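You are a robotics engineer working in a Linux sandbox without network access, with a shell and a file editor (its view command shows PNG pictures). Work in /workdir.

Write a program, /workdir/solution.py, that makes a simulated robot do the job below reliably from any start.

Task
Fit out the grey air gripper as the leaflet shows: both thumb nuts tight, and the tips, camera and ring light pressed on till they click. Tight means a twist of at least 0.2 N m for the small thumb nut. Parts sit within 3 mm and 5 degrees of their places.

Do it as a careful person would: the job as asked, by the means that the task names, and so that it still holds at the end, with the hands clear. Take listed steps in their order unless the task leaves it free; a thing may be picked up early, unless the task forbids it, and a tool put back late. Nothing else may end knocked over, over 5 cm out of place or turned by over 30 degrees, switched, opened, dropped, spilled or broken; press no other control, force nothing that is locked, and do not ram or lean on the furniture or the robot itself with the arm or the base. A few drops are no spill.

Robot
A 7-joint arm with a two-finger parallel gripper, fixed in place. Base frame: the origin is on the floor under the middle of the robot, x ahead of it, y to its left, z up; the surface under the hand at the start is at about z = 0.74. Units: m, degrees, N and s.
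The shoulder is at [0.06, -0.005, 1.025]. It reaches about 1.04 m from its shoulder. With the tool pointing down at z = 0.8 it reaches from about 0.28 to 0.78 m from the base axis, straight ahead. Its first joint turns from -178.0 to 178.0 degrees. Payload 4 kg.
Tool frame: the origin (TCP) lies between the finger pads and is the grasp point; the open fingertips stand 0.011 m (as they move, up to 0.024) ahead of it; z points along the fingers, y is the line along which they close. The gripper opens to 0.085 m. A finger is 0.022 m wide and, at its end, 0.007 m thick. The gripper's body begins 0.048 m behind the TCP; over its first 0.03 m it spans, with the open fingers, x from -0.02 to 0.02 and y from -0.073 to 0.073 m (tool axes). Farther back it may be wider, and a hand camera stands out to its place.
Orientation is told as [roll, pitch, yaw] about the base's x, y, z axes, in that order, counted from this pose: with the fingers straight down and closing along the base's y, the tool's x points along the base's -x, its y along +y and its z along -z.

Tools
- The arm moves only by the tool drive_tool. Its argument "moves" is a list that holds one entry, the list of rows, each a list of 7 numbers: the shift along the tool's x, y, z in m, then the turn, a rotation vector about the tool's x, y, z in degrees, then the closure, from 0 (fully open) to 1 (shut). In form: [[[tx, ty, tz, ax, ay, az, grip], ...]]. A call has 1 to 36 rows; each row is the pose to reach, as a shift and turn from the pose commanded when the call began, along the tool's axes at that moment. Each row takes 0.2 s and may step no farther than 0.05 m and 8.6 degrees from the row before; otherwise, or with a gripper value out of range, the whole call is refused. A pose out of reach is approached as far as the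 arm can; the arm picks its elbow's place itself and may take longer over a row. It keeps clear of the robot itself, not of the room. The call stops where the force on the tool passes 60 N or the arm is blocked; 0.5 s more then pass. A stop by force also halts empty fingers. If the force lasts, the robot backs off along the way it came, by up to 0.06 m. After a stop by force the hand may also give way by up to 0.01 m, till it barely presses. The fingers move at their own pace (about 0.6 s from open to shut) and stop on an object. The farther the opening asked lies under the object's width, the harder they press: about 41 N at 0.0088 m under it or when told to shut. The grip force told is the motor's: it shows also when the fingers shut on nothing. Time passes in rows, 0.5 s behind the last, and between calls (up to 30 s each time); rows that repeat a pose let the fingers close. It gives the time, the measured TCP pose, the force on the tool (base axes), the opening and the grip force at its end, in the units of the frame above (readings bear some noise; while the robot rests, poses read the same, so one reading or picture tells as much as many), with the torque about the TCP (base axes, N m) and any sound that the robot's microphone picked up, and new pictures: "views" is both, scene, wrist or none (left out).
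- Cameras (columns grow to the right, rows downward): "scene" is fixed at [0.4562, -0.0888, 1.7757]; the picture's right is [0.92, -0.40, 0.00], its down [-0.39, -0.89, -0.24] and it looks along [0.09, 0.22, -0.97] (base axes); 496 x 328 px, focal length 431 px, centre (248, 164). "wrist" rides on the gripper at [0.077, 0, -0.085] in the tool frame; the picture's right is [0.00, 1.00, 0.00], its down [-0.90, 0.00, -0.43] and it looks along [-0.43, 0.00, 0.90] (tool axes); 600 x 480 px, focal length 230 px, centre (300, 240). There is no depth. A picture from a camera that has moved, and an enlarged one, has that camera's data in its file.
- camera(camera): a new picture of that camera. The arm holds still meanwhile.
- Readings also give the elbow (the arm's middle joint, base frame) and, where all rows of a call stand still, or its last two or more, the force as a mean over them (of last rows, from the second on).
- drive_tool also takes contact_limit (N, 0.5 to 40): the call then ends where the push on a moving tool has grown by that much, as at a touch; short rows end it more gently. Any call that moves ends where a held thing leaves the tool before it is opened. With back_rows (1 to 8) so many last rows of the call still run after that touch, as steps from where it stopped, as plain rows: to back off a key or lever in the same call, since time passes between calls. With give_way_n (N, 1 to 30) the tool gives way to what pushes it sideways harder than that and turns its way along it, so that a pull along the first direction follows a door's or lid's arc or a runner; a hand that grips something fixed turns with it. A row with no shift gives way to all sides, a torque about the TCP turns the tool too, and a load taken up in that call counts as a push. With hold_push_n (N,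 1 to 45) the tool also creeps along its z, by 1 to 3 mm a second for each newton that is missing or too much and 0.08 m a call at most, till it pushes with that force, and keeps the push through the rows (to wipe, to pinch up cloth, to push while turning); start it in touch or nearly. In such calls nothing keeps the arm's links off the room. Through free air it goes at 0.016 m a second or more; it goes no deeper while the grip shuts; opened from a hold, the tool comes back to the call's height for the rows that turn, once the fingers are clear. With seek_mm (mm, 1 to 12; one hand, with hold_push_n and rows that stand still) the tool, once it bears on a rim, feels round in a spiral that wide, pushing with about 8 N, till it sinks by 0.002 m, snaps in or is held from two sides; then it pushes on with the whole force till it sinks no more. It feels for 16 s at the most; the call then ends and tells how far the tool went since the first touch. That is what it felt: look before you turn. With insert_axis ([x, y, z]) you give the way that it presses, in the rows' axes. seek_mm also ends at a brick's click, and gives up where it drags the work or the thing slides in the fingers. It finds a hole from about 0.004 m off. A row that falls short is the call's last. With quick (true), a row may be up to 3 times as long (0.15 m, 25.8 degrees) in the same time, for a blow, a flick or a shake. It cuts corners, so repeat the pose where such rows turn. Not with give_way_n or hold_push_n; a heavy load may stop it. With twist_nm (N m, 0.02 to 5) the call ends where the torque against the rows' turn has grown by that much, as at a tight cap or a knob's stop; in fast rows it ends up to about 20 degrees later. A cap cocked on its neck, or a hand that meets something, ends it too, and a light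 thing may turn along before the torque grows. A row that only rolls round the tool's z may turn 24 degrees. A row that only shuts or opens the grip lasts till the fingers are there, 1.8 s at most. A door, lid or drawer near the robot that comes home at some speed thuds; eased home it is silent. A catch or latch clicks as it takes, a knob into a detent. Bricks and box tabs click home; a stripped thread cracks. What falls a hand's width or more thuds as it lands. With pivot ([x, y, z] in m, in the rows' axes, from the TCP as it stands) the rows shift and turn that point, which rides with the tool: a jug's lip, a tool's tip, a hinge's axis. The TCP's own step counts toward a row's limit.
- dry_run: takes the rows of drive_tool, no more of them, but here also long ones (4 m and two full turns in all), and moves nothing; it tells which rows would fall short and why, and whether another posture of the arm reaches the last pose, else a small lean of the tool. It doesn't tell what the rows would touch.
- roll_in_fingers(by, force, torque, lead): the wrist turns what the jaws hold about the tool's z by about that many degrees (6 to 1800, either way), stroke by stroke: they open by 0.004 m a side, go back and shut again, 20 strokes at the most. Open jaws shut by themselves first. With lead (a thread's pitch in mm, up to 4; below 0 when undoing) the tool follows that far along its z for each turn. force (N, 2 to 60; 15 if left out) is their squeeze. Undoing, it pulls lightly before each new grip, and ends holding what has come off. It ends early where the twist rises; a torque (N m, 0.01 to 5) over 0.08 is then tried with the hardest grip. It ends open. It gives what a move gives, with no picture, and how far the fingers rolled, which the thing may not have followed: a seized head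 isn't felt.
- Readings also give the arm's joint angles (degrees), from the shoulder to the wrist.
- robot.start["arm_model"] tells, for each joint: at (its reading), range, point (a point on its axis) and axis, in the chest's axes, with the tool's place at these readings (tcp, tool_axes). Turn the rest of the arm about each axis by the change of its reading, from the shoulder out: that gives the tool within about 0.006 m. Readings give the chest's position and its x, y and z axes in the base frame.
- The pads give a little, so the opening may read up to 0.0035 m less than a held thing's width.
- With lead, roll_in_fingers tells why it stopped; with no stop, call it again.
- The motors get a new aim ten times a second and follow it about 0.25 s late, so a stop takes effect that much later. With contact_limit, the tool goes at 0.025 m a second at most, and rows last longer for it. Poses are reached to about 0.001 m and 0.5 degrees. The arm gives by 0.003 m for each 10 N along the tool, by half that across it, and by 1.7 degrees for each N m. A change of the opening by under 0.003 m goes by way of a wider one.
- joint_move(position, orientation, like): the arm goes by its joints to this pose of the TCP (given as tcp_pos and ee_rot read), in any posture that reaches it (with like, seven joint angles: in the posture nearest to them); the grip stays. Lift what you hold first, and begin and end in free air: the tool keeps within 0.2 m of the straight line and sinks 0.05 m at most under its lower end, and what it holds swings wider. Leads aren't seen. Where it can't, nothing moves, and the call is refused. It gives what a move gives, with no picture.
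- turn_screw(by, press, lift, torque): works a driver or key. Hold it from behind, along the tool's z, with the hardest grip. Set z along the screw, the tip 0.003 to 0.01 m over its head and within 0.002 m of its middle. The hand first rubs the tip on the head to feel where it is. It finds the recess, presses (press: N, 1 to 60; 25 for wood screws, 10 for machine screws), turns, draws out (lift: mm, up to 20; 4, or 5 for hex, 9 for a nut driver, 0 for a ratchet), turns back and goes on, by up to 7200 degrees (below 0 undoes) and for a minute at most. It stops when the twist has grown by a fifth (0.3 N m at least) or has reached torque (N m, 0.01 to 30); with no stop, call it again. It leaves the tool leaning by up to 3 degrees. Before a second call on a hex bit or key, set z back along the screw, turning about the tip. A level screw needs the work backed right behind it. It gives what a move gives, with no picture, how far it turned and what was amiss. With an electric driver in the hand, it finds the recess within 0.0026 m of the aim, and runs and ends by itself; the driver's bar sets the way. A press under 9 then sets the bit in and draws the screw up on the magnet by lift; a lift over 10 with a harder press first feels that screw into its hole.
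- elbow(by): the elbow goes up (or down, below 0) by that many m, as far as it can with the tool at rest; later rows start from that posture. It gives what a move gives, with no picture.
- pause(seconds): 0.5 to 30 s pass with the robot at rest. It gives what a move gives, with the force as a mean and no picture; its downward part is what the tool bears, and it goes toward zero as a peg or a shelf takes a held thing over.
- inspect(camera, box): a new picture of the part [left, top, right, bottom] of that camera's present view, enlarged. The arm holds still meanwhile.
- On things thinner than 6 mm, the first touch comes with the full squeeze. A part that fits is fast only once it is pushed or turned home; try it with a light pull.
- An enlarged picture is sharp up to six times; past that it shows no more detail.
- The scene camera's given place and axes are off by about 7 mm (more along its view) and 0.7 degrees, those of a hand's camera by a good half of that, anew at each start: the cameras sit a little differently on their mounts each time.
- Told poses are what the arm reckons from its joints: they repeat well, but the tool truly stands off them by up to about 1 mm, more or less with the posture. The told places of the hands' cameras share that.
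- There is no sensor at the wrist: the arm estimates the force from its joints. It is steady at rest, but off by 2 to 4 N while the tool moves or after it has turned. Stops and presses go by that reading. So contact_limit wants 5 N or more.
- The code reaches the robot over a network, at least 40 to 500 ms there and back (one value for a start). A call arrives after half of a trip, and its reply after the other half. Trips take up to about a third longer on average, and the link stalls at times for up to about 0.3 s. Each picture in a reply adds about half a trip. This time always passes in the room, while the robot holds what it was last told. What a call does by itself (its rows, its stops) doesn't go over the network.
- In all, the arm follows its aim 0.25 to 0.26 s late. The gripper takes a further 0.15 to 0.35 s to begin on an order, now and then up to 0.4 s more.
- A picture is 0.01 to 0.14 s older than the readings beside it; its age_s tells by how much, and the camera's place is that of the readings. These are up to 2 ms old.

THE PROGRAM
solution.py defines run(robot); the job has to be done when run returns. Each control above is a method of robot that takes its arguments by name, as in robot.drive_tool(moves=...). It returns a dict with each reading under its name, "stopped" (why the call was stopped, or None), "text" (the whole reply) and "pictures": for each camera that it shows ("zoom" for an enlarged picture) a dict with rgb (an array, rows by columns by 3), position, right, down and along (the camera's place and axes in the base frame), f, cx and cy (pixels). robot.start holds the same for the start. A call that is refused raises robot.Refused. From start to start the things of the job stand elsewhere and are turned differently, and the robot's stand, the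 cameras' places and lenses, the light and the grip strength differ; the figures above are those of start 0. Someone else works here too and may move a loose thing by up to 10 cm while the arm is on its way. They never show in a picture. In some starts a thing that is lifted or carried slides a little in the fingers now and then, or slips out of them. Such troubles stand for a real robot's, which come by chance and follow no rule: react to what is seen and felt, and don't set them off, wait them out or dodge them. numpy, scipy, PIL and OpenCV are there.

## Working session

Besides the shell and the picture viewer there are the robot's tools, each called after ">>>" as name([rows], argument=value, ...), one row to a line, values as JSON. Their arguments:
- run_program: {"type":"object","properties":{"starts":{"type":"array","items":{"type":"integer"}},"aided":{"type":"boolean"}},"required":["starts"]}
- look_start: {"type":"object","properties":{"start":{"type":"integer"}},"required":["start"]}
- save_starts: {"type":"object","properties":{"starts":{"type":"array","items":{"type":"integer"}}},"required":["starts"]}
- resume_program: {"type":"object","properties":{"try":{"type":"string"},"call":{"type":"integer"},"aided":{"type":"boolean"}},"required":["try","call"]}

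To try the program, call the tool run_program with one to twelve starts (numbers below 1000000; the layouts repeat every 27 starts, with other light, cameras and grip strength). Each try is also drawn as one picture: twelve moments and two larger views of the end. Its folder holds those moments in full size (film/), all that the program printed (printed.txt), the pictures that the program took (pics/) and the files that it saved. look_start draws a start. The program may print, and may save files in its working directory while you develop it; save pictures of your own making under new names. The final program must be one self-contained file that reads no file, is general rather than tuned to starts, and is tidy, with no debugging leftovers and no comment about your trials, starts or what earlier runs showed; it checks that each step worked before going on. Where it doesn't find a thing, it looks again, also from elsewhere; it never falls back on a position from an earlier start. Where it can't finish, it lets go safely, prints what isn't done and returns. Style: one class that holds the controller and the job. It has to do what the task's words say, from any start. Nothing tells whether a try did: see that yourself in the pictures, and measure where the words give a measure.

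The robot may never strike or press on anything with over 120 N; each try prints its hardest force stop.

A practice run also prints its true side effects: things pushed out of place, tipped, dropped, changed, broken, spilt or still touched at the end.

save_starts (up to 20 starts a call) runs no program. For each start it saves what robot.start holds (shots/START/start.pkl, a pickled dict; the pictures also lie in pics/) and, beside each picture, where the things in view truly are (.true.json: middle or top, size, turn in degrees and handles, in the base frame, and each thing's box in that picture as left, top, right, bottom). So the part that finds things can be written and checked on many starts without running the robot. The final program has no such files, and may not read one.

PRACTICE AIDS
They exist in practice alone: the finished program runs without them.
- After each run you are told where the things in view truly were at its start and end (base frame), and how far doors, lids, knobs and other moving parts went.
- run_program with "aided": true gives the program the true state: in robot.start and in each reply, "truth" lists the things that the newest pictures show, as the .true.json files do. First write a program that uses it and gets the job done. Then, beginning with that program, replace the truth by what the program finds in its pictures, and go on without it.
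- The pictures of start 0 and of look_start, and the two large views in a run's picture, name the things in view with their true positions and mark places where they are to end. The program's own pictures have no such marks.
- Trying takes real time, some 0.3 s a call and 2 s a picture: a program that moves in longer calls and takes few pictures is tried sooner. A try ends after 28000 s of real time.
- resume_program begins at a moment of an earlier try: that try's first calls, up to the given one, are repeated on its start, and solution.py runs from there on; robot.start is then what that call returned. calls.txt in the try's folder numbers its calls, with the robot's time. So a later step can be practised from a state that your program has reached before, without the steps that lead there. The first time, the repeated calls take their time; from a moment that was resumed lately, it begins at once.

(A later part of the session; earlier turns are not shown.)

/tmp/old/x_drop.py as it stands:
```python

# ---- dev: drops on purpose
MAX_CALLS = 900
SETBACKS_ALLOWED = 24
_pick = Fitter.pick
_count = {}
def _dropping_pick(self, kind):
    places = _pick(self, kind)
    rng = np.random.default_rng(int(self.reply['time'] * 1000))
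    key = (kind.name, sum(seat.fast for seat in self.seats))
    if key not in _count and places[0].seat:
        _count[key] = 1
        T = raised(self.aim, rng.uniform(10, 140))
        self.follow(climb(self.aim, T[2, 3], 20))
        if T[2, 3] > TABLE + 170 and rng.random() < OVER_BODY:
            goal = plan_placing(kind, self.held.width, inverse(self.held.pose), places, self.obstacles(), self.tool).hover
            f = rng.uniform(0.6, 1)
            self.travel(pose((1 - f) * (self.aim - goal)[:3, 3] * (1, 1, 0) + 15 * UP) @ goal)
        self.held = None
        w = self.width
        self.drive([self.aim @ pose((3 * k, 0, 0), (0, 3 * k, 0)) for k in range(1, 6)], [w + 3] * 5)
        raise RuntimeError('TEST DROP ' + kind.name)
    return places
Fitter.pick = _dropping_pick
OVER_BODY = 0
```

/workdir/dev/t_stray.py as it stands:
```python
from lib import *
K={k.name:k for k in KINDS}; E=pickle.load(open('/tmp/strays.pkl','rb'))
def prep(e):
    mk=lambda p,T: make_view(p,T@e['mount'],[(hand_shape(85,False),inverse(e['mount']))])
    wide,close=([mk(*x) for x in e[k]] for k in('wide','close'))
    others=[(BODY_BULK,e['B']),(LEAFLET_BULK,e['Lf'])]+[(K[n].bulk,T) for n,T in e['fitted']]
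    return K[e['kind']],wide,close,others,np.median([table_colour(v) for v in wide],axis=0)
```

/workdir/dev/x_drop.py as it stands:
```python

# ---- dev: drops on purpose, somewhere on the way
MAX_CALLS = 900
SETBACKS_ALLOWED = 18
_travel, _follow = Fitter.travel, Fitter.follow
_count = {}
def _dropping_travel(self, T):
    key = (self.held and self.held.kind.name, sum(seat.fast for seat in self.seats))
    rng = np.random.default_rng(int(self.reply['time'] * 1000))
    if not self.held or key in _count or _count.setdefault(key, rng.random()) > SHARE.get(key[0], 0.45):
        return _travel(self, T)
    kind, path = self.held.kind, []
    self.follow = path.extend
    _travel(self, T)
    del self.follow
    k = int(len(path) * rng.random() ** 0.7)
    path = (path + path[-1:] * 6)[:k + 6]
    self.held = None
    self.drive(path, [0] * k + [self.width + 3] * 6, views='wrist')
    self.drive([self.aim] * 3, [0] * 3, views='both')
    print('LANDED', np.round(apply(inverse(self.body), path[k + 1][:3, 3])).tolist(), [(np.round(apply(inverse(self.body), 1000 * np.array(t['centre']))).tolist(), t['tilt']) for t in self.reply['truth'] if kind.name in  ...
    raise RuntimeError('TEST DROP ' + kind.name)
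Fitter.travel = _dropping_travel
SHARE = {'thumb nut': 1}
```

```bash
cd /workdir; cat src/d_see.py; cat dev/t3.py
```

```text
# ---------------------------------------------------------------------------- finding things in pictures


def make_view(picture, camera, screens=()):
    """A picture with its camera's pose and what screens it: (shape, pose in the camera's frame)."""
    rgb = np.ascontiguousarray(picture["rgb"])
    return Record(rgb=rgb, smooth=cv2.GaussianBlur(rgb.astype(np.float32), (0, 0), 0.8), f=picture["f"],
                  centre=np.array([picture["cx"], picture["cy"]]) - 0.5, camera=camera, screens=list(screens))


def told_camera(picture):
    T = np.eye(4)
    T[:3, :3] = Rotation.from_matrix(np.c_[picture["right"], picture["down"], picture["along"]]).as_matrix()
    T[:3, 3] = 1000 * np.asarray(picture["position"])
    return T


def pixel_of(view, points):
    return project(view, apply(inverse(view.camera), points))


def point_at(view, pixel, height):
    """Where the pixel's ray meets the level plane of that height."""
    ray = view.camera[:3, :3] @ np.r_[(np.asarray(pixel) - view.centre) / view.f, 1]
    return view.camera[:3, 3] + ray * (height - view.camera[2, 3]) / min(ray[2], -1e-3)


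def paint(canvas, view, solids, T, value=1, origin=(0, 0)):
    """Fills in the outlines of convex solids that have the pose T in the camera's frame."""
    for piece in solids:
        points = apply(T, piece)
        front, behind = points[points[:, 2] > 10], points[points[:, 2] <= 10, None]
        if len(front):
            cuts = front + (behind - front) * (10 - front[:, 2:]) / (behind - front)[..., 2:]
            points = np.vstack([front, cuts.reshape(-1, 3)])
            outline = cv2.convexHull(np.round((project(view, points) - origin) * 8).astype(np.int32))
            cv2.fillConvexPoly(canvas, outline, value, shift=3)
    return canvas


def covered(view, things, grow=0):
    """The mask of the pixels under these (shape, pose in the camera's frame)."""
    canvas = np.zeros(view.rgb.shape[:2], np.uint8)
    for thing, T in things:
        paint(canvas, view, thing.solids, T)
    return cv2.dilate(canvas, np.ones((2 * grow + 1,) * 2, np.uint8)) > 0


def table_colour(view):
    """The colour of the table, which is the large warm surface in a wide picture."""
    pixels = view.smooth[::3, ::3].reshape(-1, 3)
    pixels = pixels[pixels.mean(1) > 60]
    warmth = np.log((pixels[:, 0] + 1) / (pixels[:, 2] + 1))
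    return np.median(pixels[np.abs(warmth - np.percentile(warmth, 85)) < 0.05], axis=0)


def tints(view, table):
    """For each pixel, as logarithms against the table: red over green, blue over green, brightness."""
    red, green, blue = np.moveaxis(np.log(view.smooth / table + 0.03), 2, 0)
    return red - green, blue - green, (red + green + blue) / 3


def plan_view(view, values, xs, ys, height):
    """The picture's values laid out on a level grid."""
    grid = np.stack([*np.meshgrid(xs, ys), np.full((len(ys), len(xs)), height)], axis=-1)
    return cv2.remap(values.astype(np.float32), pixel_of(view, grid).astype(np.float32), None, cv2.INTER_LINEAR)


def find_large_thing(views, colour, thing, surround, heights, around, radius, yaws, widest=None, cell=5.0):
    """The pose on the table at which the shape best covers pixels of that colour, and its surround none.

    Both are compared with the pictures in slices at these heights. Regions over the widest size don't count.
    """
    xs, ys = (np.arange(c - radius, c + radius, cell) for c in around[:2])
    layers = np.zeros((len(heights), len(ys), len(xs)), np.float32)
    for view in views:
        votes = np.where(colour(*tints(view, table_colour(view))), 1.0, -1.0) * ~covered(view, view.screens, 4)
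        for layer, z in zip(layers, heights):
            plan = plan_view(view, votes, xs, ys, TABLE + z)
            if widest and z:
                disc = cv2.getStructuringElement(cv2.MORPH_ELLIPSE, (int(widest / cell),) * 2)
                plan[(cv2.morphologyEx((plan >= 0).astype(np.uint8), cv2.MORPH_OPEN, disc) > 0) & (plan > 0)] = 0
            layer += plan
    half = int(length(surround.corners[:, :2]).max() / cell) + 1
    flat = np.array([(x, y, 0) for y in range(-half, half + 1) for x in range(-half, half + 1)]) * cell
    inside, outside = (np.array([(distance(solid, flat + (0, 0, z)) < cell / 2).reshape(2 * half + 1, -1)
                                 for z in heights]) for solid in (thing, surround))
    best = (-np.inf, None)
    for yaw in yaws:
        spin = cv2.getRotationMatrix2D((half, half), -float(yaw), 1)
        score = sum(cv2.filter2D(layer, -1, cv2.warpAffine(kernel, spin, kernel.shape), borderType=cv2.BORDER_CONSTANT)
                    for layer, kernel in zip(layers, inside / inside.sum() - outside / outside.sum()))
        row, column = np.unravel_index(score.argmax(), score.shape)
        if score[row, column] > best[0]:
            best = (score[row, column], level(xs[column], ys[row], TABLE, yaw))
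    return best[1]


def seen_from(view, things):
    """These (shape, pose) in the camera's frame, with the view's own screens."""
    back = inverse(view.camera)
    return view.screens + [(thing, back @ T) for thing, T in things]


def refine(views, thing, T, spread, reaches, others=(), frame=None):
    """The pose near T that fits the pictures' edges, and the share of its edges that was found.

    The spread tells how far it may shift along and turn about the frame's axes. The other things may screen it.
    """
    middle = apply(T, thing.middle)
    frame = pose(middle) if frame is None else frame
    local, free = inverse(frame) @ T, np.flatnonzero(spread)

    def moved(x):
        change = np.zeros(6)
        change[free] = x[:-1]
        return frame @ pose(change[:3], change[3:]) @ local

    def sighting(view):
        # The last parameter slides it along the line of sight, since blur alters how large a thing looks.
        back = inverse(view.camera)
        ray = apply(back, middle) / length(apply(back, middle))
        return view, thing, lambda x: pose(ray * x[-1]) @ back @ moved(x), seen_from(view, others)

    x, shares = fit_edges([sighting(view) for view in views], [*np.asarray(spread)[free], 40 / thing.radius], reaches)
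    return moved(x), shares.mean()


def colour_mask(kind, tint):
    """The pixels of the part's colour, with the shaded ones beside them."""
    own = kind.colour(*tint)
    beside = cv2.dilate(own.view(np.uint8), np.ones((5, 5), np.uint8)) > 0
    return own | (beside & (tint[2] < -0.4)) | (kind.dark & (tint[2] < -0.8))


def part_masks(view, table, kind, others):
    """The pixels that may show the part, and those that would show it if it were there."""
    tint, screened = tints(view, table), covered(view, seen_from(view, others), 1)
    mask = (colour_mask(kind, tint) & ~screened) | (kind.colour(*tint) & (kind is not RING))
    return mask, mask | ~screened


def blobs(mask):
    """(area, centre) of the mask's patches, the largest first."""
    _, _, stats, centres = cv2.connectedComponentsWithStats(
        cv2.morphologyEx(mask.view(np.uint8), cv2.MORPH_OPEN, np.ones((3, 3), np.uint8)))
    return sorted(zip(stats[1:, cv2.CC_STAT_AREA], centres[1:]), key=first, reverse=True)


def match_outline(view, thing, T, mask, open_to_view, slack):
    """How well the thing's outline can be laid on the mask by a shift of up to slack, and that shift in pixels."""
    seen = inverse(view.camera) @ T
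    pixels = project(view, apply(seen, thing.corners))
    scale = view.f / max(apply(seen, thing.middle)[2], 50)
    rim, slack = int(5 * scale) + 2, int(slack * scale) + 1
    low = np.floor(pixels.min(0)) - rim
    size = np.minimum(np.ceil(pixels.max(0)) + rim - low + 1, 900).astype(int)
    inside = paint(np.zeros(size[::-1], np.float32), view, thing.solids, seen, origin=low)
    around = cv2.dilate(inside, np.ones((2 * rim + 1,) * 2, np.uint8)) - inside

    def count(where, stamp):
        window = cv2.warpAffine(where.view(np.uint8), np.c_[np.eye(2), slack - low], tuple(size + 2 * slack))
        return cv2.matchTemplate(window.astype(np.float32), stamp, cv2.TM_CCORR)

    due = 0.8 * count(open_to_view, inside) + 0.2 * inside.sum()
    score = count(mask, inside) / (due + count(mask, around) + 1)
    row, column = np.unravel_index(score.argmax(), score.shape)
    return score[row, column], np.array([column, row]) - slack


def rest_on_table(view, kind, pixel, mask, open_to_view, fixed):
    """How a part that shows about this pixel rests on the table, with a score for the match."""
    def matches(rest):
        middle = apply(rest, kind.bulk.middle)
        for yaw in range(0, kind.spin if abs(rest[2, 2]) > 0.9 else 360, ANY_SPIN):
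            centred = level(0, 0, 0, yaw) @ level(*-middle[:2], 0) @ rest
            T = level(*point_at(view, pixel, middle[2])[:2], 0) @ centred
            score, shift = match_outline(view, kind.bulk, T, mask, open_to_view, 0.7 * kind.bulk.radius)
            yield (score - 0.1 * (rest is not kind.rests[0]),
                   level(*point_at(view, pixel + shift, middle[2])[:2], 0) @ centred)

    guesses = sorted((guess for rest in kind.rests for guess in heapq.nlargest(4, matches(rest), key=first)),
                     key=first, reverse=True)
    best = Record(kind=kind, pose=guesses[0][1], score=0.0, stray=False, rivals=[T for _, T in guesses])
    for score, guess in guesses:
        if score > max(0.45, best.score):
            T, share = refine([view], kind.shape, guess, (3, 3, 0, 0, 0, 10), (4, 3, 2, 2), fixed)
            if score * share > best.score:
                best.pose, best.score = T, score * share
                best.dev = (round(float(score), 2), round(float(share), 2))  #DEV
    return best


def spot_parts(view, table, body, fixed):
    """The loose parts that a wide picture shows on the table; the fixed things are (shape, pose)."""
    tint, found = tints(view, table), []
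    screened = covered(view, seen_from(view, fixed), 2)
    fittings = covered(view, seen_from(view, [(AIR_FITTINGS, body)]), 2)
    others = covered(view, seen_from(view, [(thing, T) for thing, T in fixed if thing is not BODY_BULK]), 2)
    for kind in KINDS:
        seeds = kind.colour(*tint) & ~(screened if kind is RING else others | (fittings & (kind is FINGER)))
        mask = seeds | (colour_mask(kind, tint) & ~screened)
        open_to_view = mask | ~screened
        if kind is CAMERA:
            seeds = mask & (cv2.dilate(seeds.view(np.uint8), np.ones((21, 21), np.uint8)) > 0)
        for area, centre in blobs(seeds):
            place = point_at(view, centre, TABLE + kind.bulk.middle[2])
            size = (kind.bulk.radius * view.f / apply(inverse(view.camera), place)[2]) ** 2
            if not max(12, 0.1 * size) < area < 5 * size or length(place - SHOULDER) > 1040:
                continue
            part = rest_on_table(view, kind, centre, mask, open_to_view, fixed)
            if part.score > 0.27 and all(apart(other.pose, part.pose) > 14 for other in found if other.kind is kind):
                found.append(part)
        screened |= covered(view, seen_from(view, [(part.kind.bulk, part.pose) for part in found]), 2)
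    return found


def is_missing(view, table, part, others):
    """Whether the picture shows the part's place well, and the part isn't there."""
    kind, points = part.kind, apply(inverse(view.camera) @ part.pose, part.kind.bulk.points)
    in_sight = (in_picture(view, project(view, points)) & (points[:, 2] > 30) & (length(points) < 500)
                & ~behind(seen_from(view, others), (0, 0, 0), points, -0.6))
    return (in_sight.mean() > 0.6
            and match_outline(view, kind.bulk, part.pose, *part_masks(view, table, kind, others), 3)[0] < 0.3)


def settle(views, thing, guesses, spread, reaches, others=(), frame=None):
    """The best of the fits that start from these guesses."""
    return max((refine(views, thing, T, spread, reaches, others, frame) for T in guesses), key=lambda fit: fit[1])


def evidence(view, thing, T, share, others):
    """How much speaks for a fit: the edges in sight that were found, less those that weren't."""
    in_sight = visible_edges(view, thing, inverse(view.camera) @ T, seen_from(view, others))
    return (2 * share - 1) * thing.weights[in_sight].sum()


def stray_points(views, table, kind, lookalikes):
    """Points at which three or more pictures show the part's colour outside the lookalikes, the likeliest first."""
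    rays = [(view.camera[:3, 3], point_at(view, centre, TABLE) - view.camera[:3, 3]) for view in views for _, centre
            in blobs(kind.colour(*tints(view, table)) & ~covered(view, seen_from(view, lookalikes), 2))[:6]]
    eyes, ways = np.reshape(rays, (-1, 2, 3)).transpose(1, 0, 2)
    across = np.eye(3) - ways[:, None] * ways[:, :, None] / length(ways)[:, None, None] ** 2

    def meeting(index):
        return np.linalg.solve(across[index].sum(0), np.einsum("nij,nj->i", across[index], eyes[index]))

    found = []
    for pair in map(list, itertools.combinations(range(len(rays)), 2)):
        if angle_between(*ways[pair]) > 12 and -8 < meeting(pair)[2] - TABLE < 190:
            close = length(np.einsum("nij,nj->ni", across, meeting(pair) - eyes)) < 0.35 * kind.bulk.radius + 2
            if close.sum() >= 3 and close[pair].all():
                found.append((close.sum(), meeting(close)))
    return [point for _, point in sorted(found, key=first, reverse=True)]


def colour_share(views, table, kind, points, others):
    """For each point, in what share of the pictures that have it in sight it shows the part's colour."""
    votes = sights = 0
    for view in views:
        seen = apply(inverse(view.camera), points)
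        in_sight = in_picture(view, project(view, seen)) & ~behind(seen_from(view, others), (0, 0, 0), seen)
        mask = colour_mask(kind, tints(view, table)).astype(float)
        votes, sights = votes + in_sight * map_coordinates(mask.T, project(view, seen).T, order=1), sights + in_sight
    return votes / (sights + 0.3)


def stray_poses(views, table, kind, point, others, half=26, count=150):
    """Unlike poses about this point, turned any way, in which the part best fills the space that has its colour."""
    thing, chance = kind.bulk, np.random.default_rng(0)
    cell = (1.7 * thing.radius + 5) / half
    grid = np.stack(np.mgrid[-half:half, -half:half, -half:half], axis=-1)
    filled = colour_share(views, table, kind, point + cell * grid.reshape(-1, 3), others).reshape(grid.shape[:3]) ** 3
    probes = chance.uniform(thing.low - 3, thing.high + 3, (2000, 3))
    probes = probes[distance(thing, probes) < 3][:500]
    weights = np.where(distance(thing, probes) < 0, 1, -0.3)
    poses = np.array([pose((half,) * 3, turn) for turn in Rotation.random(count, 0).as_rotvec(degrees=True)])
    scores = np.full(count, -np.inf)
    for stride in np.geomspace(6, 0.15, 200):
        tried = poses.copy()
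        tried[:, :3, :3] = Rotation.from_rotvec(chance.normal(0, stride / 9, (count, 3))).as_matrix() @ poses[:, :3, :3]
        tried[:, :3, 3] += chance.normal(0, stride, (count, 3))
        cells = tried[:, :3, :3] @ (probes - thing.middle).T / cell + tried[:, :3, 3:]
        score = map_coordinates(filled, cells.swapaxes(0, 1), order=1) @ weights
        poses[score > scores], scores = tried[score > scores], np.maximum(score, scores)
    guesses = []
    for T in poses[np.argsort(-scores)]:
        T = pose(point + cell * (T[:3, 3] - half), turn_of(T)) @ pose(-thing.middle)
        if all(turn_between(pose_change(kind, T, other), np.eye(4)) > 12 for other in guesses):
            guesses.append(T)
    return guesses[:10]


def calibrate(views, mount, body):
    """The camera's mount and the body's pose from close pictures all round it, and the shares of edges found."""
    tools = [view.camera @ inverse(mount) for view in views]
    guesses = [body @ pose((x, y, 0)) for x, y in ((0, 0), (0, 12), (0, -12), (12, 0), (-12, 0))]
    seen = [settle([view], BODY, guesses, (10, 10, 5, 0, 0, 2), (12, 8, 5, 3, 2, 1.5))[0] for view in views]
    rows = np.vstack([np.c_[np.eye(3)[:, :2], -tool[:3, :3]] for tool in tools])
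    start = np.zeros(9 + 3 * len(views))
    start[:5] = np.linalg.lstsq(rows, np.ravel([T[:3, 3] - body[:3, 3] for T in seen]), rcond=None)[0]

    def poses(x):
        return pose(x[2:5]) @ mount @ pose(turn=x[5:8]), pose((*x[:2], 0)) @ body @ level(0, 0, 0, x[8])

    def place(k, x):
        camera, thing = poses(x)
        return inverse(pose(x[9 + 3 * k:12 + 3 * k]) @ tools[k] @ camera) @ thing

    sightings = [(view, BODY, functools.partial(place, k), view.screens) for k, view in enumerate(views)]
    spread = [20, 20, 8, 8, 8, 1, 1, 1, 3] + [0.2] * 3 * len(views)
    x, shares = fit_edges(sightings, spread, (4, 3, 2, 1.5, 1, 1), start)
    return *poses(x), shares


def find_leaflet(views, body):
    """The pose of the leaflet on its easel, and the share of its edges that was found."""
    yaw = bearing(body[:, 0])
    T = find_large_thing(views, is_paper, LEAFLET_FACE, LEAFLET_SURROUND, heights=(0, 15, 35, 70, 110, 150),
                         around=apply(body, (0, 250, 0)), radius=650, yaws=yaw + np.arange(-48, 49, 3), cell=8.0)
    return refine(views[1:], LEAFLET_FACE, T, (20, 20, 0, 0, 0, 4), (20, 14, 10, 6, 4), [(BODY_BULK, body)])


from t_stray import *
for e in E[int(sys.argv[1])::2]:
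    kind,wide,close,others,table=prep(e); t=time.time()
    G=stray_poses(wide,table,kind,e['point'],others); t1=time.time()-t
    fits=[refine(close,kind.shape,T,(3,3,3,12,12,12),(5,4,3,2,1.5,1,0.7),others) for T in G]
    T,share=max(fits,key=lambda f:f[1])
    print(e['id'],e['kind'],'%.0fs %.0fs'%(t1,time.time()-t),'old',e['old'],'new %.2f'%share,np.array([f[1] for f in fits]),[((apply(T,kind.bulk.middle)-c).round(),round(angle_between(T[:3,2],UP)-tl)) for c,tl in e['mine']],flush=True)
```

```bash
cd /workdir/dev; export OMP_NUM_THREADS=1 OPENBLAS_NUM_THREADS=1; (nohup python t3.py 0 > /tmp/t3_0.txt 2>&1 &) ; (nohup python t3.py 1 > /tmp/t3_1.txt 2>&1 &) ; sleep 1; echo started
```

```text
started
```

```bash
cd /workdir; cat dev/sub.py; cat src/e_plan.py
```

```text
def sub(f,a,b):
    f={'J':'f_job','P':'e_plan','S':'d_see','M':'b_models','G':'a_geom','F':'c_fit'}[f]; f=f'/workdir/src/{f}.py'
    s=open(f).read(); assert s.count(a)==1,(f,s.count(a),a)
    open(f,'w').write(s.replace(a,b))
def between(f,a,b,new):
    f={'J':'f_job','P':'e_plan','S':'d_see','M':'b_models','G':'a_geom','F':'c_fit'}[f]; f=f'/workdir/src/{f}.py'
    s=open(f).read(); i=s.index(a); j=s.index(b,i+1)
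    open(f,'w').write(s[:i]+new+s[j:])
# ---------------------------------------------------------------------------- planning

OVER_PARTS = TABLE + 82.0
FINGER_ROOM = 10
HOVER = 18.0
AMPLE = 6.0
RULED_OUT = 100.0


def middle_of(part):
    return apply(part.pose, part.kind.bulk.middle)


def arm_at(T):
    """The places of the elbow and the wrist, with the elbow up."""
    wrist = T[:3, 3] - WRIST_BEHIND * T[:3, 2]
    span = length(wrist - SHOULDER)
    out = (wrist - SHOULDER) / span
    along = (UPPER_ARM ** 2 - FOREARM ** 2 + span ** 2) / (2 * span)
    up = UP - out * out[2]
    return SHOULDER + along * out + up / length(up) * np.sqrt(max(UPPER_ARM ** 2 - along ** 2, 0)), wrist


def wrist_bend(T):
    """The tool's axes in those of the forearm, which has z along it and x upward."""
    elbow, wrist = arm_at(T)
    z = (wrist - elbow) / length(wrist - elbow)
    y = np.array([wrist[1] - SHOULDER[1], SHOULDER[0] - wrist[0], 0]) / length((wrist - SHOULDER)[:2])
    return np.array([np.cross(y, z), y, z]) @ T[:3, :3]


def roll_of(T):
    """How far the hand is twisted on the forearm."""
    bend = wrist_bend(T)
    return bearing((bend[0, 0] + bend[1, 1], bend[0, 1] - bend[1, 0]))


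def with_roll(T, roll):
    return T @ level(0, 0, 0, roll_of(T) - roll)


def nearest_wrist(height):
    """How near to the arm's first axis the wrist may come at this height, with the upper arm leaning forward."""
    return 270 + 0.3 * height


def within_reach(T, reach=WRIST_REACH):
    """The pose, shifted level toward the shoulder or away from it, and with the wrist bent less, as far as need be."""
    span = T[:3, 3] - WRIST_BEHIND * T[:3, 2] - SHOULDER
    out = np.clip(length(span[:2]), nearest_wrist(span[2]), np.sqrt(max(reach ** 2 - span[2] ** 2, 1)))
    T = pose(span * (1, 1, 0) * (out / length(span[:2]) - 1)) @ T
    elbow, wrist = arm_at(T)
    cosine = T[:3, 2] @ (wrist - elbow) / FOREARM
    if cosine > np.cos(np.radians(WRIST_BEND + 1)):
        return T
    axis = np.cross(T[:3, 2], wrist - elbow) @ T[:3, :3]
    return within_reach(T @ pose(turn=axis / length(axis) * (np.degrees(np.arccos(cosine)) - WRIST_BEND) / 2), reach)


def beyond(excess):
    """The cost of breaking a limit by that much."""
    return RULED_OUT + 10 * excess if excess > 0 else 0


def strain(T):
    """The cost of the arm's posture: joints near their ends, or a wrist that is straight or bent sideways."""
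    up, side, ahead = wrist_bend(T)[:, 2]
    span = arm_at(T)[1] - SHOULDER
    last_joint = abs(roll_of(T) - bearing((max(-up, 0.5), side)))
    excesses = (length(span) - WRIST_REACH - 0.1, nearest_wrist(span[2]) - length(span[:2]) - 0.1, last_joint - 174,
                100 * (np.cos(np.radians(WRIST_BEND)) - ahead), 100 * (abs(side) - 0.2 - 2.5 * abs(up)))
    return (0.04 * max(last_joint - 110, 0) + 0.15 * max(last_joint - 150, 0) + 0.04 * max(length(span) - 685, 0)
            + 5 * max(0.35 + up, 0) + sum(map(beyond, excesses)))


def clearance(movers, T, obstacles, enough=AMPLE):
    """The gap between what rides on the tool at T and the obstacles, all (shape, pose); no more than enough."""
    gap = enough
    middles = np.array([apply(P, thing.middle) for thing, P in obstacles])
    for mover, M in movers:
        back = inverse(T @ M)
        for away, (thing, P) in zip(distance(mover, apply(back, middles)), obstacles):
            if away - thing.radius < gap:
                for one, other, S in ((thing, mover, back @ P), (mover, thing, inverse(back @ P))):
                    points = apply(S, one.points)
                    points = points[((points > other.low - enough) & (points < other.high + enough)).all(1)]
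                    if len(points):
                        gap = min(gap, distance(other, points).min())
    return gap


def path_clearance(movers, path, obstacles, enough=AMPLE):
    gap = enough
    for T in path:
        gap = clearance(movers, T, obstacles, gap)
        if gap < 1:
            break
    return gap


def squeeze(gap):
    """The cost of passing things with so small a gap."""
    return 20 / max(gap, 1.3) - 20 / AMPLE + beyond(1.3 - gap)


def blindness(T, points, obstacles):
    """The cost of having these points hidden from the hand's camera."""
    lost = behind(obstacles, apply(T, HAND_EYE), points)
    return 6 * lost.mean() + 20 * (lost.mean() > 0.7)


def line(A, B, step, turn=7.5):
    """The poses after A on the straight way to B."""
    shift, spin = (inverse(A) @ B)[:3, 3], turn_of(inverse(A) @ B)
    count = int(max(length(shift) / step, length(spin) / turn)) + 1
    return [A @ pose(shift * k / count, spin * k / count) for k in range(1, count + 1)]


def climb(T, height, step):
    """The poses after T on the way up to that height, within reach."""
    return [within_reach(P) for P in line(T, raised(T, max(height - T[2, 3], 0)), step)]


def swing(A, B, bulge):
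    """The poses of a straight or arched way from A to B. The last joint turns evenly, and so stays off its ends."""
    axis, shift = np.cross(A[:3, 2], B[:3, 2]), (B - A)[:3, 3]
    lean = axis / max(length(axis), 1e-9) * angle_between(A[:3, 2], B[:3, 2])
    aside = apply(level(0, 0, 0, bearing(shift)), (0, bulge, 0))
    rolls = roll_of(A), roll_of(B)
    count = int(max(length(shift + 3 * aside) / 38, turn_between(A, B) / 8)) + 1
    while True:
        path = []
        for share in np.linspace(0, 1, count + 1):
            T = pose(turn=lean * share) @ A
            onward = np.sin(np.pi * share / 2) ** 2 if bulge else share
            T[:3, 3] = A[:3, 3] + onward * shift + np.sin(np.pi * share) * aside
            path.append(with_roll(within_reach(T), np.interp(share, (0, 1), rolls)))
        worst = max(max(turn_between(P, Q), apart(P, Q) / 5) for P, Q in zip(path, path[1:]))
        if worst < 8.2 or count > 150:
            return path
        count = int(count * worst / 8) + 1


def crossing(path, floor, movers, obstacles):
    """The path with each pose lifted from the floor height, by gentle slopes, till there is room to spare."""
    room = np.clip(apart(path[0], path[-1]) + 2 * turn_between(path[0], path[-1]), 1.2, 16)
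    needs = np.array([max(T[2, 3] + OVER_PARTS - lowest(movers, T), floor) for T in path])
    needs[[0, -1]] = np.maximum(needs[[0, -1]], (path[0][2, 3], path[-1][2, 3]))
    rows = np.arange(len(path))
    while True:
        heights = (needs - 25 * np.maximum(abs(rows - rows[:, None]) - 1, 0)).max(1)
        lifted = [within_reach(raised(T, height - T[2, 3])) for T, height in zip(path, heights)]
        blocked = [clearance(movers, T, obstacles, room) < room for T in lifted]
        if not any(blocked):
            return lifted
        needs[blocked] = heights[blocked] + 8


def cheapest(trials):
    """The result, with its cost, of a trial that is about the cheapest; or None.

    A trial is (cost, steps). Its steps yield further costs and last the result; they run only while it may still win.
    """
    queue = [(cost, number, steps) for number, (cost, steps) in enumerate(trials)]
    heapq.heapify(queue)
    while queue and queue[0][0] < RULED_OUT:
        cost, number, steps = queue[0]
        for step in steps:
            if isinstance(step, Record):
                step.cost = cost
                return step
            cost += step
            if cost > queue[0][0] + 0.5:
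                break
        heapq.heapreplace(queue, (cost, number, steps))
    return None


def way_out(T, movers, obstacles, sidesteps):
    """The best way up from T: one of the sidesteps, then a climb."""
    def steps(sidestep):
        corner = within_reach(pose(sidestep) @ T)
        yield beyond(strain(corner) - RULED_OUT)
        yield 0.5 * squeeze(path_clearance(movers, [corner] + climb(corner, TABLE + 210, 12), obstacles))
        yield from (beyond(least - clearance(movers, P, obstacles)) for P in line(T, corner, 5))
        yield Record(sidestep=corner[:3, 3] - T[:3, 3])

    least = min(clearance(movers, T, obstacles) - 0.4, 2)
    return cheapest((0.03 * length(sidestep), steps(sidestep)) for sidestep in sidesteps)


def hand(opening):
    return [(hand_shape(round(opening)), np.eye(4))]


def hold_at(grip, yaw, tilt, shift, bite):
    """The tool's pose in a part's frame, and its cost. The bite is the share of the grip line that the pads pass."""
    frame = level(*grip.spots.mean(0), yaw) @ POINTING_DOWN @ pose(turn=(0, tilt, 0)) @ pose((shift, 0, 0))
    across, _, along = apply(inverse(frame), grip.spots).T
    depth = along.min() + bite * (np.ptp(along) + 2)
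    borne = grip.span * np.mean(np.clip(np.min([10.5 - np.abs(across), depth - along, along - depth + 36], 0), 0, 1))
    share = min(borne / min(grip.span, 28), 1)
    return Record(pose=frame @ pose((0, 0, depth - tip_ahead(grip.width))), width=grip.width,
                  cost=grip.cost + 7 * (1 - share) ** 2 + 0.2 * abs(shift) + beyond(4 - borne))


@functools.lru_cache(None)
def usual_holds(name):
    return [hold for kind in KINDS if kind.name == name for grip in kind.grips
            for choice in itertools.product(grip.bearings, [-7, 7, *range(-180, 180, 15)], (0, -4, 4, -7.5, 7.5),
                                            (0.3, 0.45, 0.6, 0.72, 0.85, 1))
            if (hold := hold_at(grip, *choice)).cost < RULED_OUT]


def lean_cost(T):
    lean = np.degrees(np.arccos(np.clip(-T[2, 2], -1, 1)))
    return 0.02 * lean + 0.0006 * lean ** 2 + beyond(lean - 66)


def plan_placing(kind, width, hold, places, obstacles, now=None):
    """Which of the places suits a part when the tool has the pose hold in the part's frame; or None."""
    def steps(place, T):
        hover = raised(T, kind.entry + HOVER)
        yield strain(T) + beyond(strain(hover) - RULED_OUT)
        yield beyond(TABLE + (1.4 if now is None else -3) - lowest(hand(width), T))
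        yield 0.5 * squeeze(clearance(hand(width), T, obstacles))
        yield squeeze(path_clearance(hand(width + FINGER_ROOM), [raised(T, by) for by in (0, 12, 30, 55)], obstacles))
        yield 0.1 * blindness(hover, apply(place.pose, [UP * (kind.entry + 1)]), obstacles)
        yield Record(place=place, tool=T, hover=hover)

    def first_cost(T):
        return lean_cost(T) + (0 if now is None else 0.008 * turn_between(now, T) + 0.001 * apart(now, T))

    return cheapest((first_cost(place.pose @ hold), steps(place, place.pose @ hold)) for place in places)


def usual_grasps(part, worst):
    """(hold, opening, tool pose) for those of the usual holds that shut level and cost less than worst."""
    for hold, spin in itertools.product(usual_holds(part.kind.name), part.kind.spins):
        T = part.pose @ spin @ hold.pose
        if abs(T[2, 1]) < 0.1 and T[2, 2] < -0.4 and hold.cost + lean_cost(T) < worst:
            yield hold, hold.width + FINGER_ROOM, T


def cramped_grasps(part, obstacles):
    """(hold, opening, tool pose) that are bred for the room round this part; the hand may also lean sideways."""
    def grasp(x, grip, yaw):
        hold = hold_at(grip, yaw + x[0], *x[1:4])
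        pads = pose((0, 0, tip_ahead(grip.width)))
        return hold, grip.width + 7, part.pose @ hold.pose @ pads @ pose(turn=(x[4], 0, 0)) @ inverse(pads)

    def cost(*choice):
        hold, opening, T = grasp(*choice)
        gap = min(clearance(hand(opening), P, obstacles) for P in (T, within_reach(T @ pose((0, 0, -25)))))
        return (hold.cost + lean_cost(T) + strain(T) + squeeze(gap) + 20 * abs(T[2, 1])
                + beyond(TABLE + 1.6 - lowest(hand(opening) + hand(hold.width), T)))

    tilts = (-65, 65) if part.pose[2, 2] > 0.9 else (-180, 180)
    for grip in part.kind.grips:
        anyhow = part.kind.spin == ANY_SPIN or grip.round
        for yaw in range(0, 360, 90) if anyhow or part.kind.spin == 90 else grip.bearings:
            bounds = [(-45, 45) if anyhow else (-4, 4), tilts, (-8, 8), (0.2, 1), (-8, 8)]
            bred = differential_evolution(cost, bounds, (grip, yaw), maxiter=25, popsize=6, polish=False, seed=0,
                                          x0=(0, 0, 0, 0.5, 0))
            yield from (grasp(x, grip, yaw) for x in bred.population)


def way_in(T, opening, part, obstacles):
    """How the hand gets down to T beside a part: from a hover, by way of a sidestep; or None."""
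    backs = [-T[:3, 2], *(side * np.cross(T[:3, 1], UP) for side in (1, -1))]
    sidesteps = [3 * UP] + [3 * UP + back * by for back in backs for by in (15, 30, 50)]
    if way := way_out(T, hand(opening), obstacles, sidesteps):
        corner, top = pose(way.sidestep) @ T, apply(part.pose, part.kind.bulk.corners)[:, 2].max()
        way.hover = within_reach(raised(corner, max(max(OVER_PARTS, top + 12) - lowest(hand(opening), corner), 0)))
    return way


def plan_picking(part, grasps, places, obstacles, now):
    """The best of the grasps by which a part can leave the table and go to one of the places; or None."""
    kind, placings = part.kind, {}
    sideways = [apply(level(0, 0, 3, yaw), (by, 0, 0)) for yaw in range(0, 360, 30) for by in (10, 25, 50)]

    def steps(hold, opening, T):
        shut = hand(hold.width)
        yield strain(T)
        yield beyond(TABLE + 1.4 - lowest(shut, T))
        room = clearance(hand(opening), T, obstacles)
        yield squeeze(room)
        yield beyond(-0.3 - clearance(shut, hold.pose, [(kind.bulk, np.eye(4))], 1))
        key = hold.pose.tobytes()
        if key not in placings:
            placings[key] = plan_placing(kind, hold.width, hold.pose, places, obstacles)
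        yield placings[key].cost if placings[key] else RULED_OUT
        coming = way_in(T, opening, part, obstacles)
        yield coming.cost if coming else RULED_OUT
        yield blindness(coming.hover, apply(part.pose, kind.bulk.points[::4]), obstacles)
        leaving = way_out(T, shut + [(kind.bulk, inverse(hold.pose))], obstacles,
                          [3 * UP, 25 * UP, coming.sidestep] + sideways)
        yield leaving.cost if leaving else RULED_OUT
        yield Record(tool=T, hold=hold, opening=opening, coming=coming, leaving=leaving, room=room, places=places)

    return cheapest((hold.cost + lean_cost(T) + 20 * abs(T[2, 1]) + 0.006 * turn_between(now, T),
                     steps(hold, opening, T)) for hold, opening, T in grasps)


def room_at(spot, obstacles):
    """How far a spot on the table is from the things that stand on it or hang over it."""
    column = [(*spot[:2], TABLE + z) for z in (15, 57)]
    return min(distance(thing, apply(inverse(P), column)).min() for thing, P in obstacles)


def plan_shoving(part, obstacles):
    """How a fingertip can shove a hemmed-in part to where there is more room; or None.

    The hand leans far over. It is shut, or else open with one finger over the other, which gets under an overhang.
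    """
    spot, corners = middle_of(part), apply(part.pose, part.kind.bulk.corners)
    room = room_at(spot, obstacles)

    def pushers():
        for opening, rolls in ((0, (0, 90, 180, 270)), (FULL_OPENING, (90, 270))):
            for heading, lean, roll in itertools.product(range(0, 360, 6), (45, 60, 65, 70), rolls):
                T = level(0, 0, 0, heading) @ pose(turn=(0, -lean, 0)) @ POINTING_DOWN @ level(0, 0, 0, roll)
                nose = apply(T, (0, -np.sign(T[2, 1]) * opening / 2, tip_ahead(opening)))
                frame = level(*spot[:2], 0, heading)
                behind_part = apply(frame, (apply(inverse(frame), corners)[:, 0].min() - 2 - 6 * abs(T[2, 0]), 0, 0))
                yield level(*(behind_part - nose)[:2], TABLE + 2 - lowest(hand(opening), T)) @ T, opening, frame

    def steps(T, opening, stroke):
        path = line(pose(stroke) @ T, T, 5)
        yield max(strain(T), strain(pose(stroke) @ T))
        gap = path_clearance(hand(opening), [pose(stroke) @ T] + path, obstacles)
        yield squeeze(gap)
        coming = way_in(T, opening, part, obstacles + [(part.kind.bulk, part.pose)])
        yield coming.cost if coming else RULED_OUT
        yield blindness(coming.hover, apply(part.pose, part.kind.bulk.points[::4]), obstacles)
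        yield Record(tool=T, stroke=stroke, opening=opening, coming=coming, room=gap, places=None)

    trials = []
    for T, opening, frame in pushers():
        for ahead, aside in itertools.product((12, 17, 22, 28, 36, 50), (-7, 0, 7) * bool(strain(T) < RULED_OUT)):
            ends = apply(frame, [(ahead, 0, 0), (ahead, aside, 0)])
            gain = min(room_at(end, obstacles) for end in ends) - room
            if gain > 4:
                trials.append((300 / (gain + 2), steps(T, opening, ends[1] - frame[:3, 3])))
    return cheapest(trials)


def roomy_spot(near, obstacles):
    """A spot on the table in easy reach, with room all round it; the first obstacle is the body."""
    spots = apply(obstacles[0][1], [(x, y, 0) for x in range(-280, 281, 40) for y in range(-240, 1, 40)])
    return min((spot for spot in spots if 400 < length((spot - SHOULDER)[:2]) < 640),
               key=lambda spot: max(110 - room_at(spot, obstacles), 0) + 0.1 * length(spot - near))


def table_places(kind, spot, rests):
    return [Record(pose=level(*spot[:2], 0, bearing(spot - SHOULDER) + yaw) @ rest @ level(0, 0, 0, spin), seat=None)
            for rest in rests for spin in range(0, 360, max(kind.spin, 180)) for yaw in range(0, 360, 30)]


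def stopovers(part, obstacles):
    """Lists of places on the table that bring the part nearer to standing upright and free, the best list first.

    One hold rights a part by little more than a quarter turn: it is then left on its side, or to tip back on its foot.
    A part that lies across the arm's reach, with its top away from the body, is the easiest to stand up.
    """
    kind, spot, tilt = part.kind, roomy_spot(part.pose[:3, 3], obstacles), angle_between(part.pose[:3, 2], UP)
    yield table_places(kind, spot, [on_table(kind.bulk, (0, 90 if tilt > 155 else max(tilt - 105, 0), 0))])
    if tilt > 25:
        places = table_places(kind, spot, [max(kind.rests, key=lambda rest: rest[2, :3] @ part.pose[2, :3])])
        across = np.cross(UP, spot - SHOULDER) / length((spot - SHOULDER)[:2])
        across *= np.sign(across @ (spot - obstacles[0][1][:3, 3]))
        best = max(place.pose[:3, 2] @ across for place in places)
        now = part.pose[:3, 2] @ across if length((part.pose[:3, 3] - spot)[:2]) < 20 else -np.inf
        for least in (max(best - 0.01, now + 0.1), now + 0.1):
            yield [place for place in places if place.pose[:3, 2] @ across > least]


def plan_transfer(part, places, obstacles, now):
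    """How to take a part straight to one of the places, or else to a free spot for a better hold; or None."""
    plan = plan_picking(part, usual_grasps(part, 3.6), places, obstacles, now) if places else None
    for bred in (False, True):
        if plan is None or plan.cost > (11 if bred else 6):
            grasps = list(cramped_grasps(part, obstacles) if bred else usual_grasps(part, RULED_OUT))
            others = (plan_picking(part, grasps, stopover, obstacles, now)
                      for stopover in stopovers(part, obstacles) if stopover)
            other = next(filter(None, others), None)
            if other and (plan is None or other.cost + 3 * (plan.places is places) < plan.cost):
                plan = other
    return plan


def pose_change(kind, old, new):
    """The least motion that takes a part from the old pose to one that looks like the new."""
    yaw = bearing((inverse(new) @ old)[:, 0])
    if kind.spin != ANY_SPIN:
        yaw -= wrap(yaw, kind.spin)
    return new @ level(0, 0, 0, yaw) @ inverse(old)
```

```bash
cd /workdir; grep -n "elbow\|unflipped\|Setback" runs/045_start234/out.txt | head -50; cat dev/lib.py; cat dev/state.py
```

```text
17:Setback: TEST DROP finger @28
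37:Setback: TEST DROP thumb nut @79
91:Setback: TEST DROP thumb nut @180
154:Setback: TEST DROP rubber tip @287
172:Setback: the rubber tip has swivelled in the fingers @323
179:Setback: the rubber tip has swivelled in the fingers @345
187:Setback: the rubber tip has swivelled in the fingers @367
190:[382 893s] elbow [-17.6, 21.5, -6.4, 84.7, 2.6, 73.9, 118.5]
204:Setback: the rubber tip has swivelled in the fingers @400
216:[439 1003s] elbow [43.8, 62.0, 18.8, 70.9, 26.4, 69.3, -125.7]
233:Setback: TEST DROP camera @478
239:Setback: the hand can't get at the camera @541
241:Setback: the arm fell short of a pose @545
243:[549 1271s] elbow [17.4, 60.2, 106.4, 81.2, -68.5, 117.5, -175.5]
245:Setback: the arm fell short of a pose @550
247:[554 1277s] elbow [18.1, 60.3, 107.0, 82.0, -68.2, 116.9, -175.5]
249:Setback: the arm fell short of a pose @555
251:[559 1282s] elbow [18.0, 60.3, 107.0, 81.9, -68.2, 117.0, -175.6]
253:Setback: the arm fell short of a pose @560
255:[564 1287s] elbow [18.3, 61.3, 108.7, 82.4, -68.6, 117.6, -175.3]
257:Setback: the arm fell short of a pose @565
import sys,pickle,json,time,glob; sys.path.insert(0,'/workdir')
for f in sorted(glob.glob('/workdir/src/[a-z]_*.py')): exec(compile(open(f).read(),f,'exec'))
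from mont import mont; from PIL import Image
from lg import load,pic
np.set_printoptions(precision=2,suppress=True,linewidth=170)
def toolof(r):
    T=np.eye(4);T[:3,:3]=Rotation.from_euler('xyz',r['ee_rot'],degrees=True).as_matrix();T=T@POINTING_DOWN;T[:3,3]=np.array(r['tcp_pos'])*1000;return T
def camof(s):
    C=np.eye(4);C[:3]=np.c_[s['right'],s['down'],s['along'],s['position']*1000];return C
def outline(v,thing,T,im=None,col=(255,0,255)):
    im=v.rgb.copy() if im is None else im
    for p in thing.solids:
        q=apply(T,p)
        if q[:,2].min()>3: cv2.polylines(im,[cv2.convexHull(project(v,q).round().astype(np.int32))],True,col,1)
    return im
def lastpose(L,i):
    while 'tcp_pos' not in L[i][1]: i-=1
    return L[i][1]
def log(*a): print(*[f"{x:.2f}" if isinstance(x,(float,np.floating)) else x for x in a])
STOP_AFTER=None
def loadlog(run,start='*'):
    L=pickle.load(open(glob.glob(f'/workdir/runs/{int(run):03d}_start{start}/log.pkl')[0],'rb'))
    for n,k,r in L:
        if isinstance(r,dict):
            for p in r['pictures'].values(): p['rgb']=cv2.imdecode(p['rgb'],1)
    return L
def restore(run,start,i,L=None):
    d=pickle.load(open(f'/tmp/state_{run}_{start}_{i}.pkl','rb')); L=L or loadlog(run,start)
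    F=Fitter(Record(start=L[0][2])); K={k.name:k for k in KINDS}
    F.body,F.leaflet,F.mount,F.table,F.tool,F.width=(d[k] for k in 'body leaflet mount table tool width'.split()); F.aim=F.tool
    F.loose=[Record(kind=K[n],pose=T,score=s,rivals=[],stray=False,sure=s>.38) for n,T,s in d['loose']]
    for s,(T,f) in zip(F.seats,d['seats']): s.pose,s.fast=T,f
    return F,L
# replays a logged run with the *given* sources up to a call and pickles the Fitter's state
import sys,glob,pickle
src,RUN,start=sys.argv[1:4]; stops=sorted(map(int,sys.argv[4:]))
from lib import *
for f in sorted(glob.glob(src+'/[a-z]_*.py')): exec(compile(open(f).read(),f,'exec'))
def log(*a): pass
STOP_AFTER=None
L=loadlog(RUN,start)
class Replay:
    class Refused(Exception): pass
    def __init__(s): s.i=0; s.start=L[0][2]
    def __getattr__(s,n):
        def f(**k):
            s.i+=1
            if s.i in stops:
                d=dict(body=F.body,leaflet=F.leaflet,mount=F.mount,table=F.table,tool=F.tool,width=F.width,held=F.held and (F.held.kind.name,F.held.width,F.held.pose),
                       loose=[(p.kind.name,p.pose,p.score) for p in F.loose],seats=[(x.pose,x.fast) for x in F.seats])
                pickle.dump(d,open(f'/tmp/state_{RUN}_{start}_{s.i}.pkl','wb'))
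                if s.i==stops[-1]: sys.exit()
            assert L[s.i][0]==n,(s.i,L[s.i][0],n)
            if isinstance(L[s.i][2],str): raise s.Refused(L[s.i][2])
            return L[s.i][2]
        return f
if 'TEST DROP' in open(glob.glob(f'/workdir/runs/{int(RUN):03d}_start{start}/out.txt')[0]).read(): exec(open('x_drop.py').read())
F=Fitter(Replay()); F.work()
```

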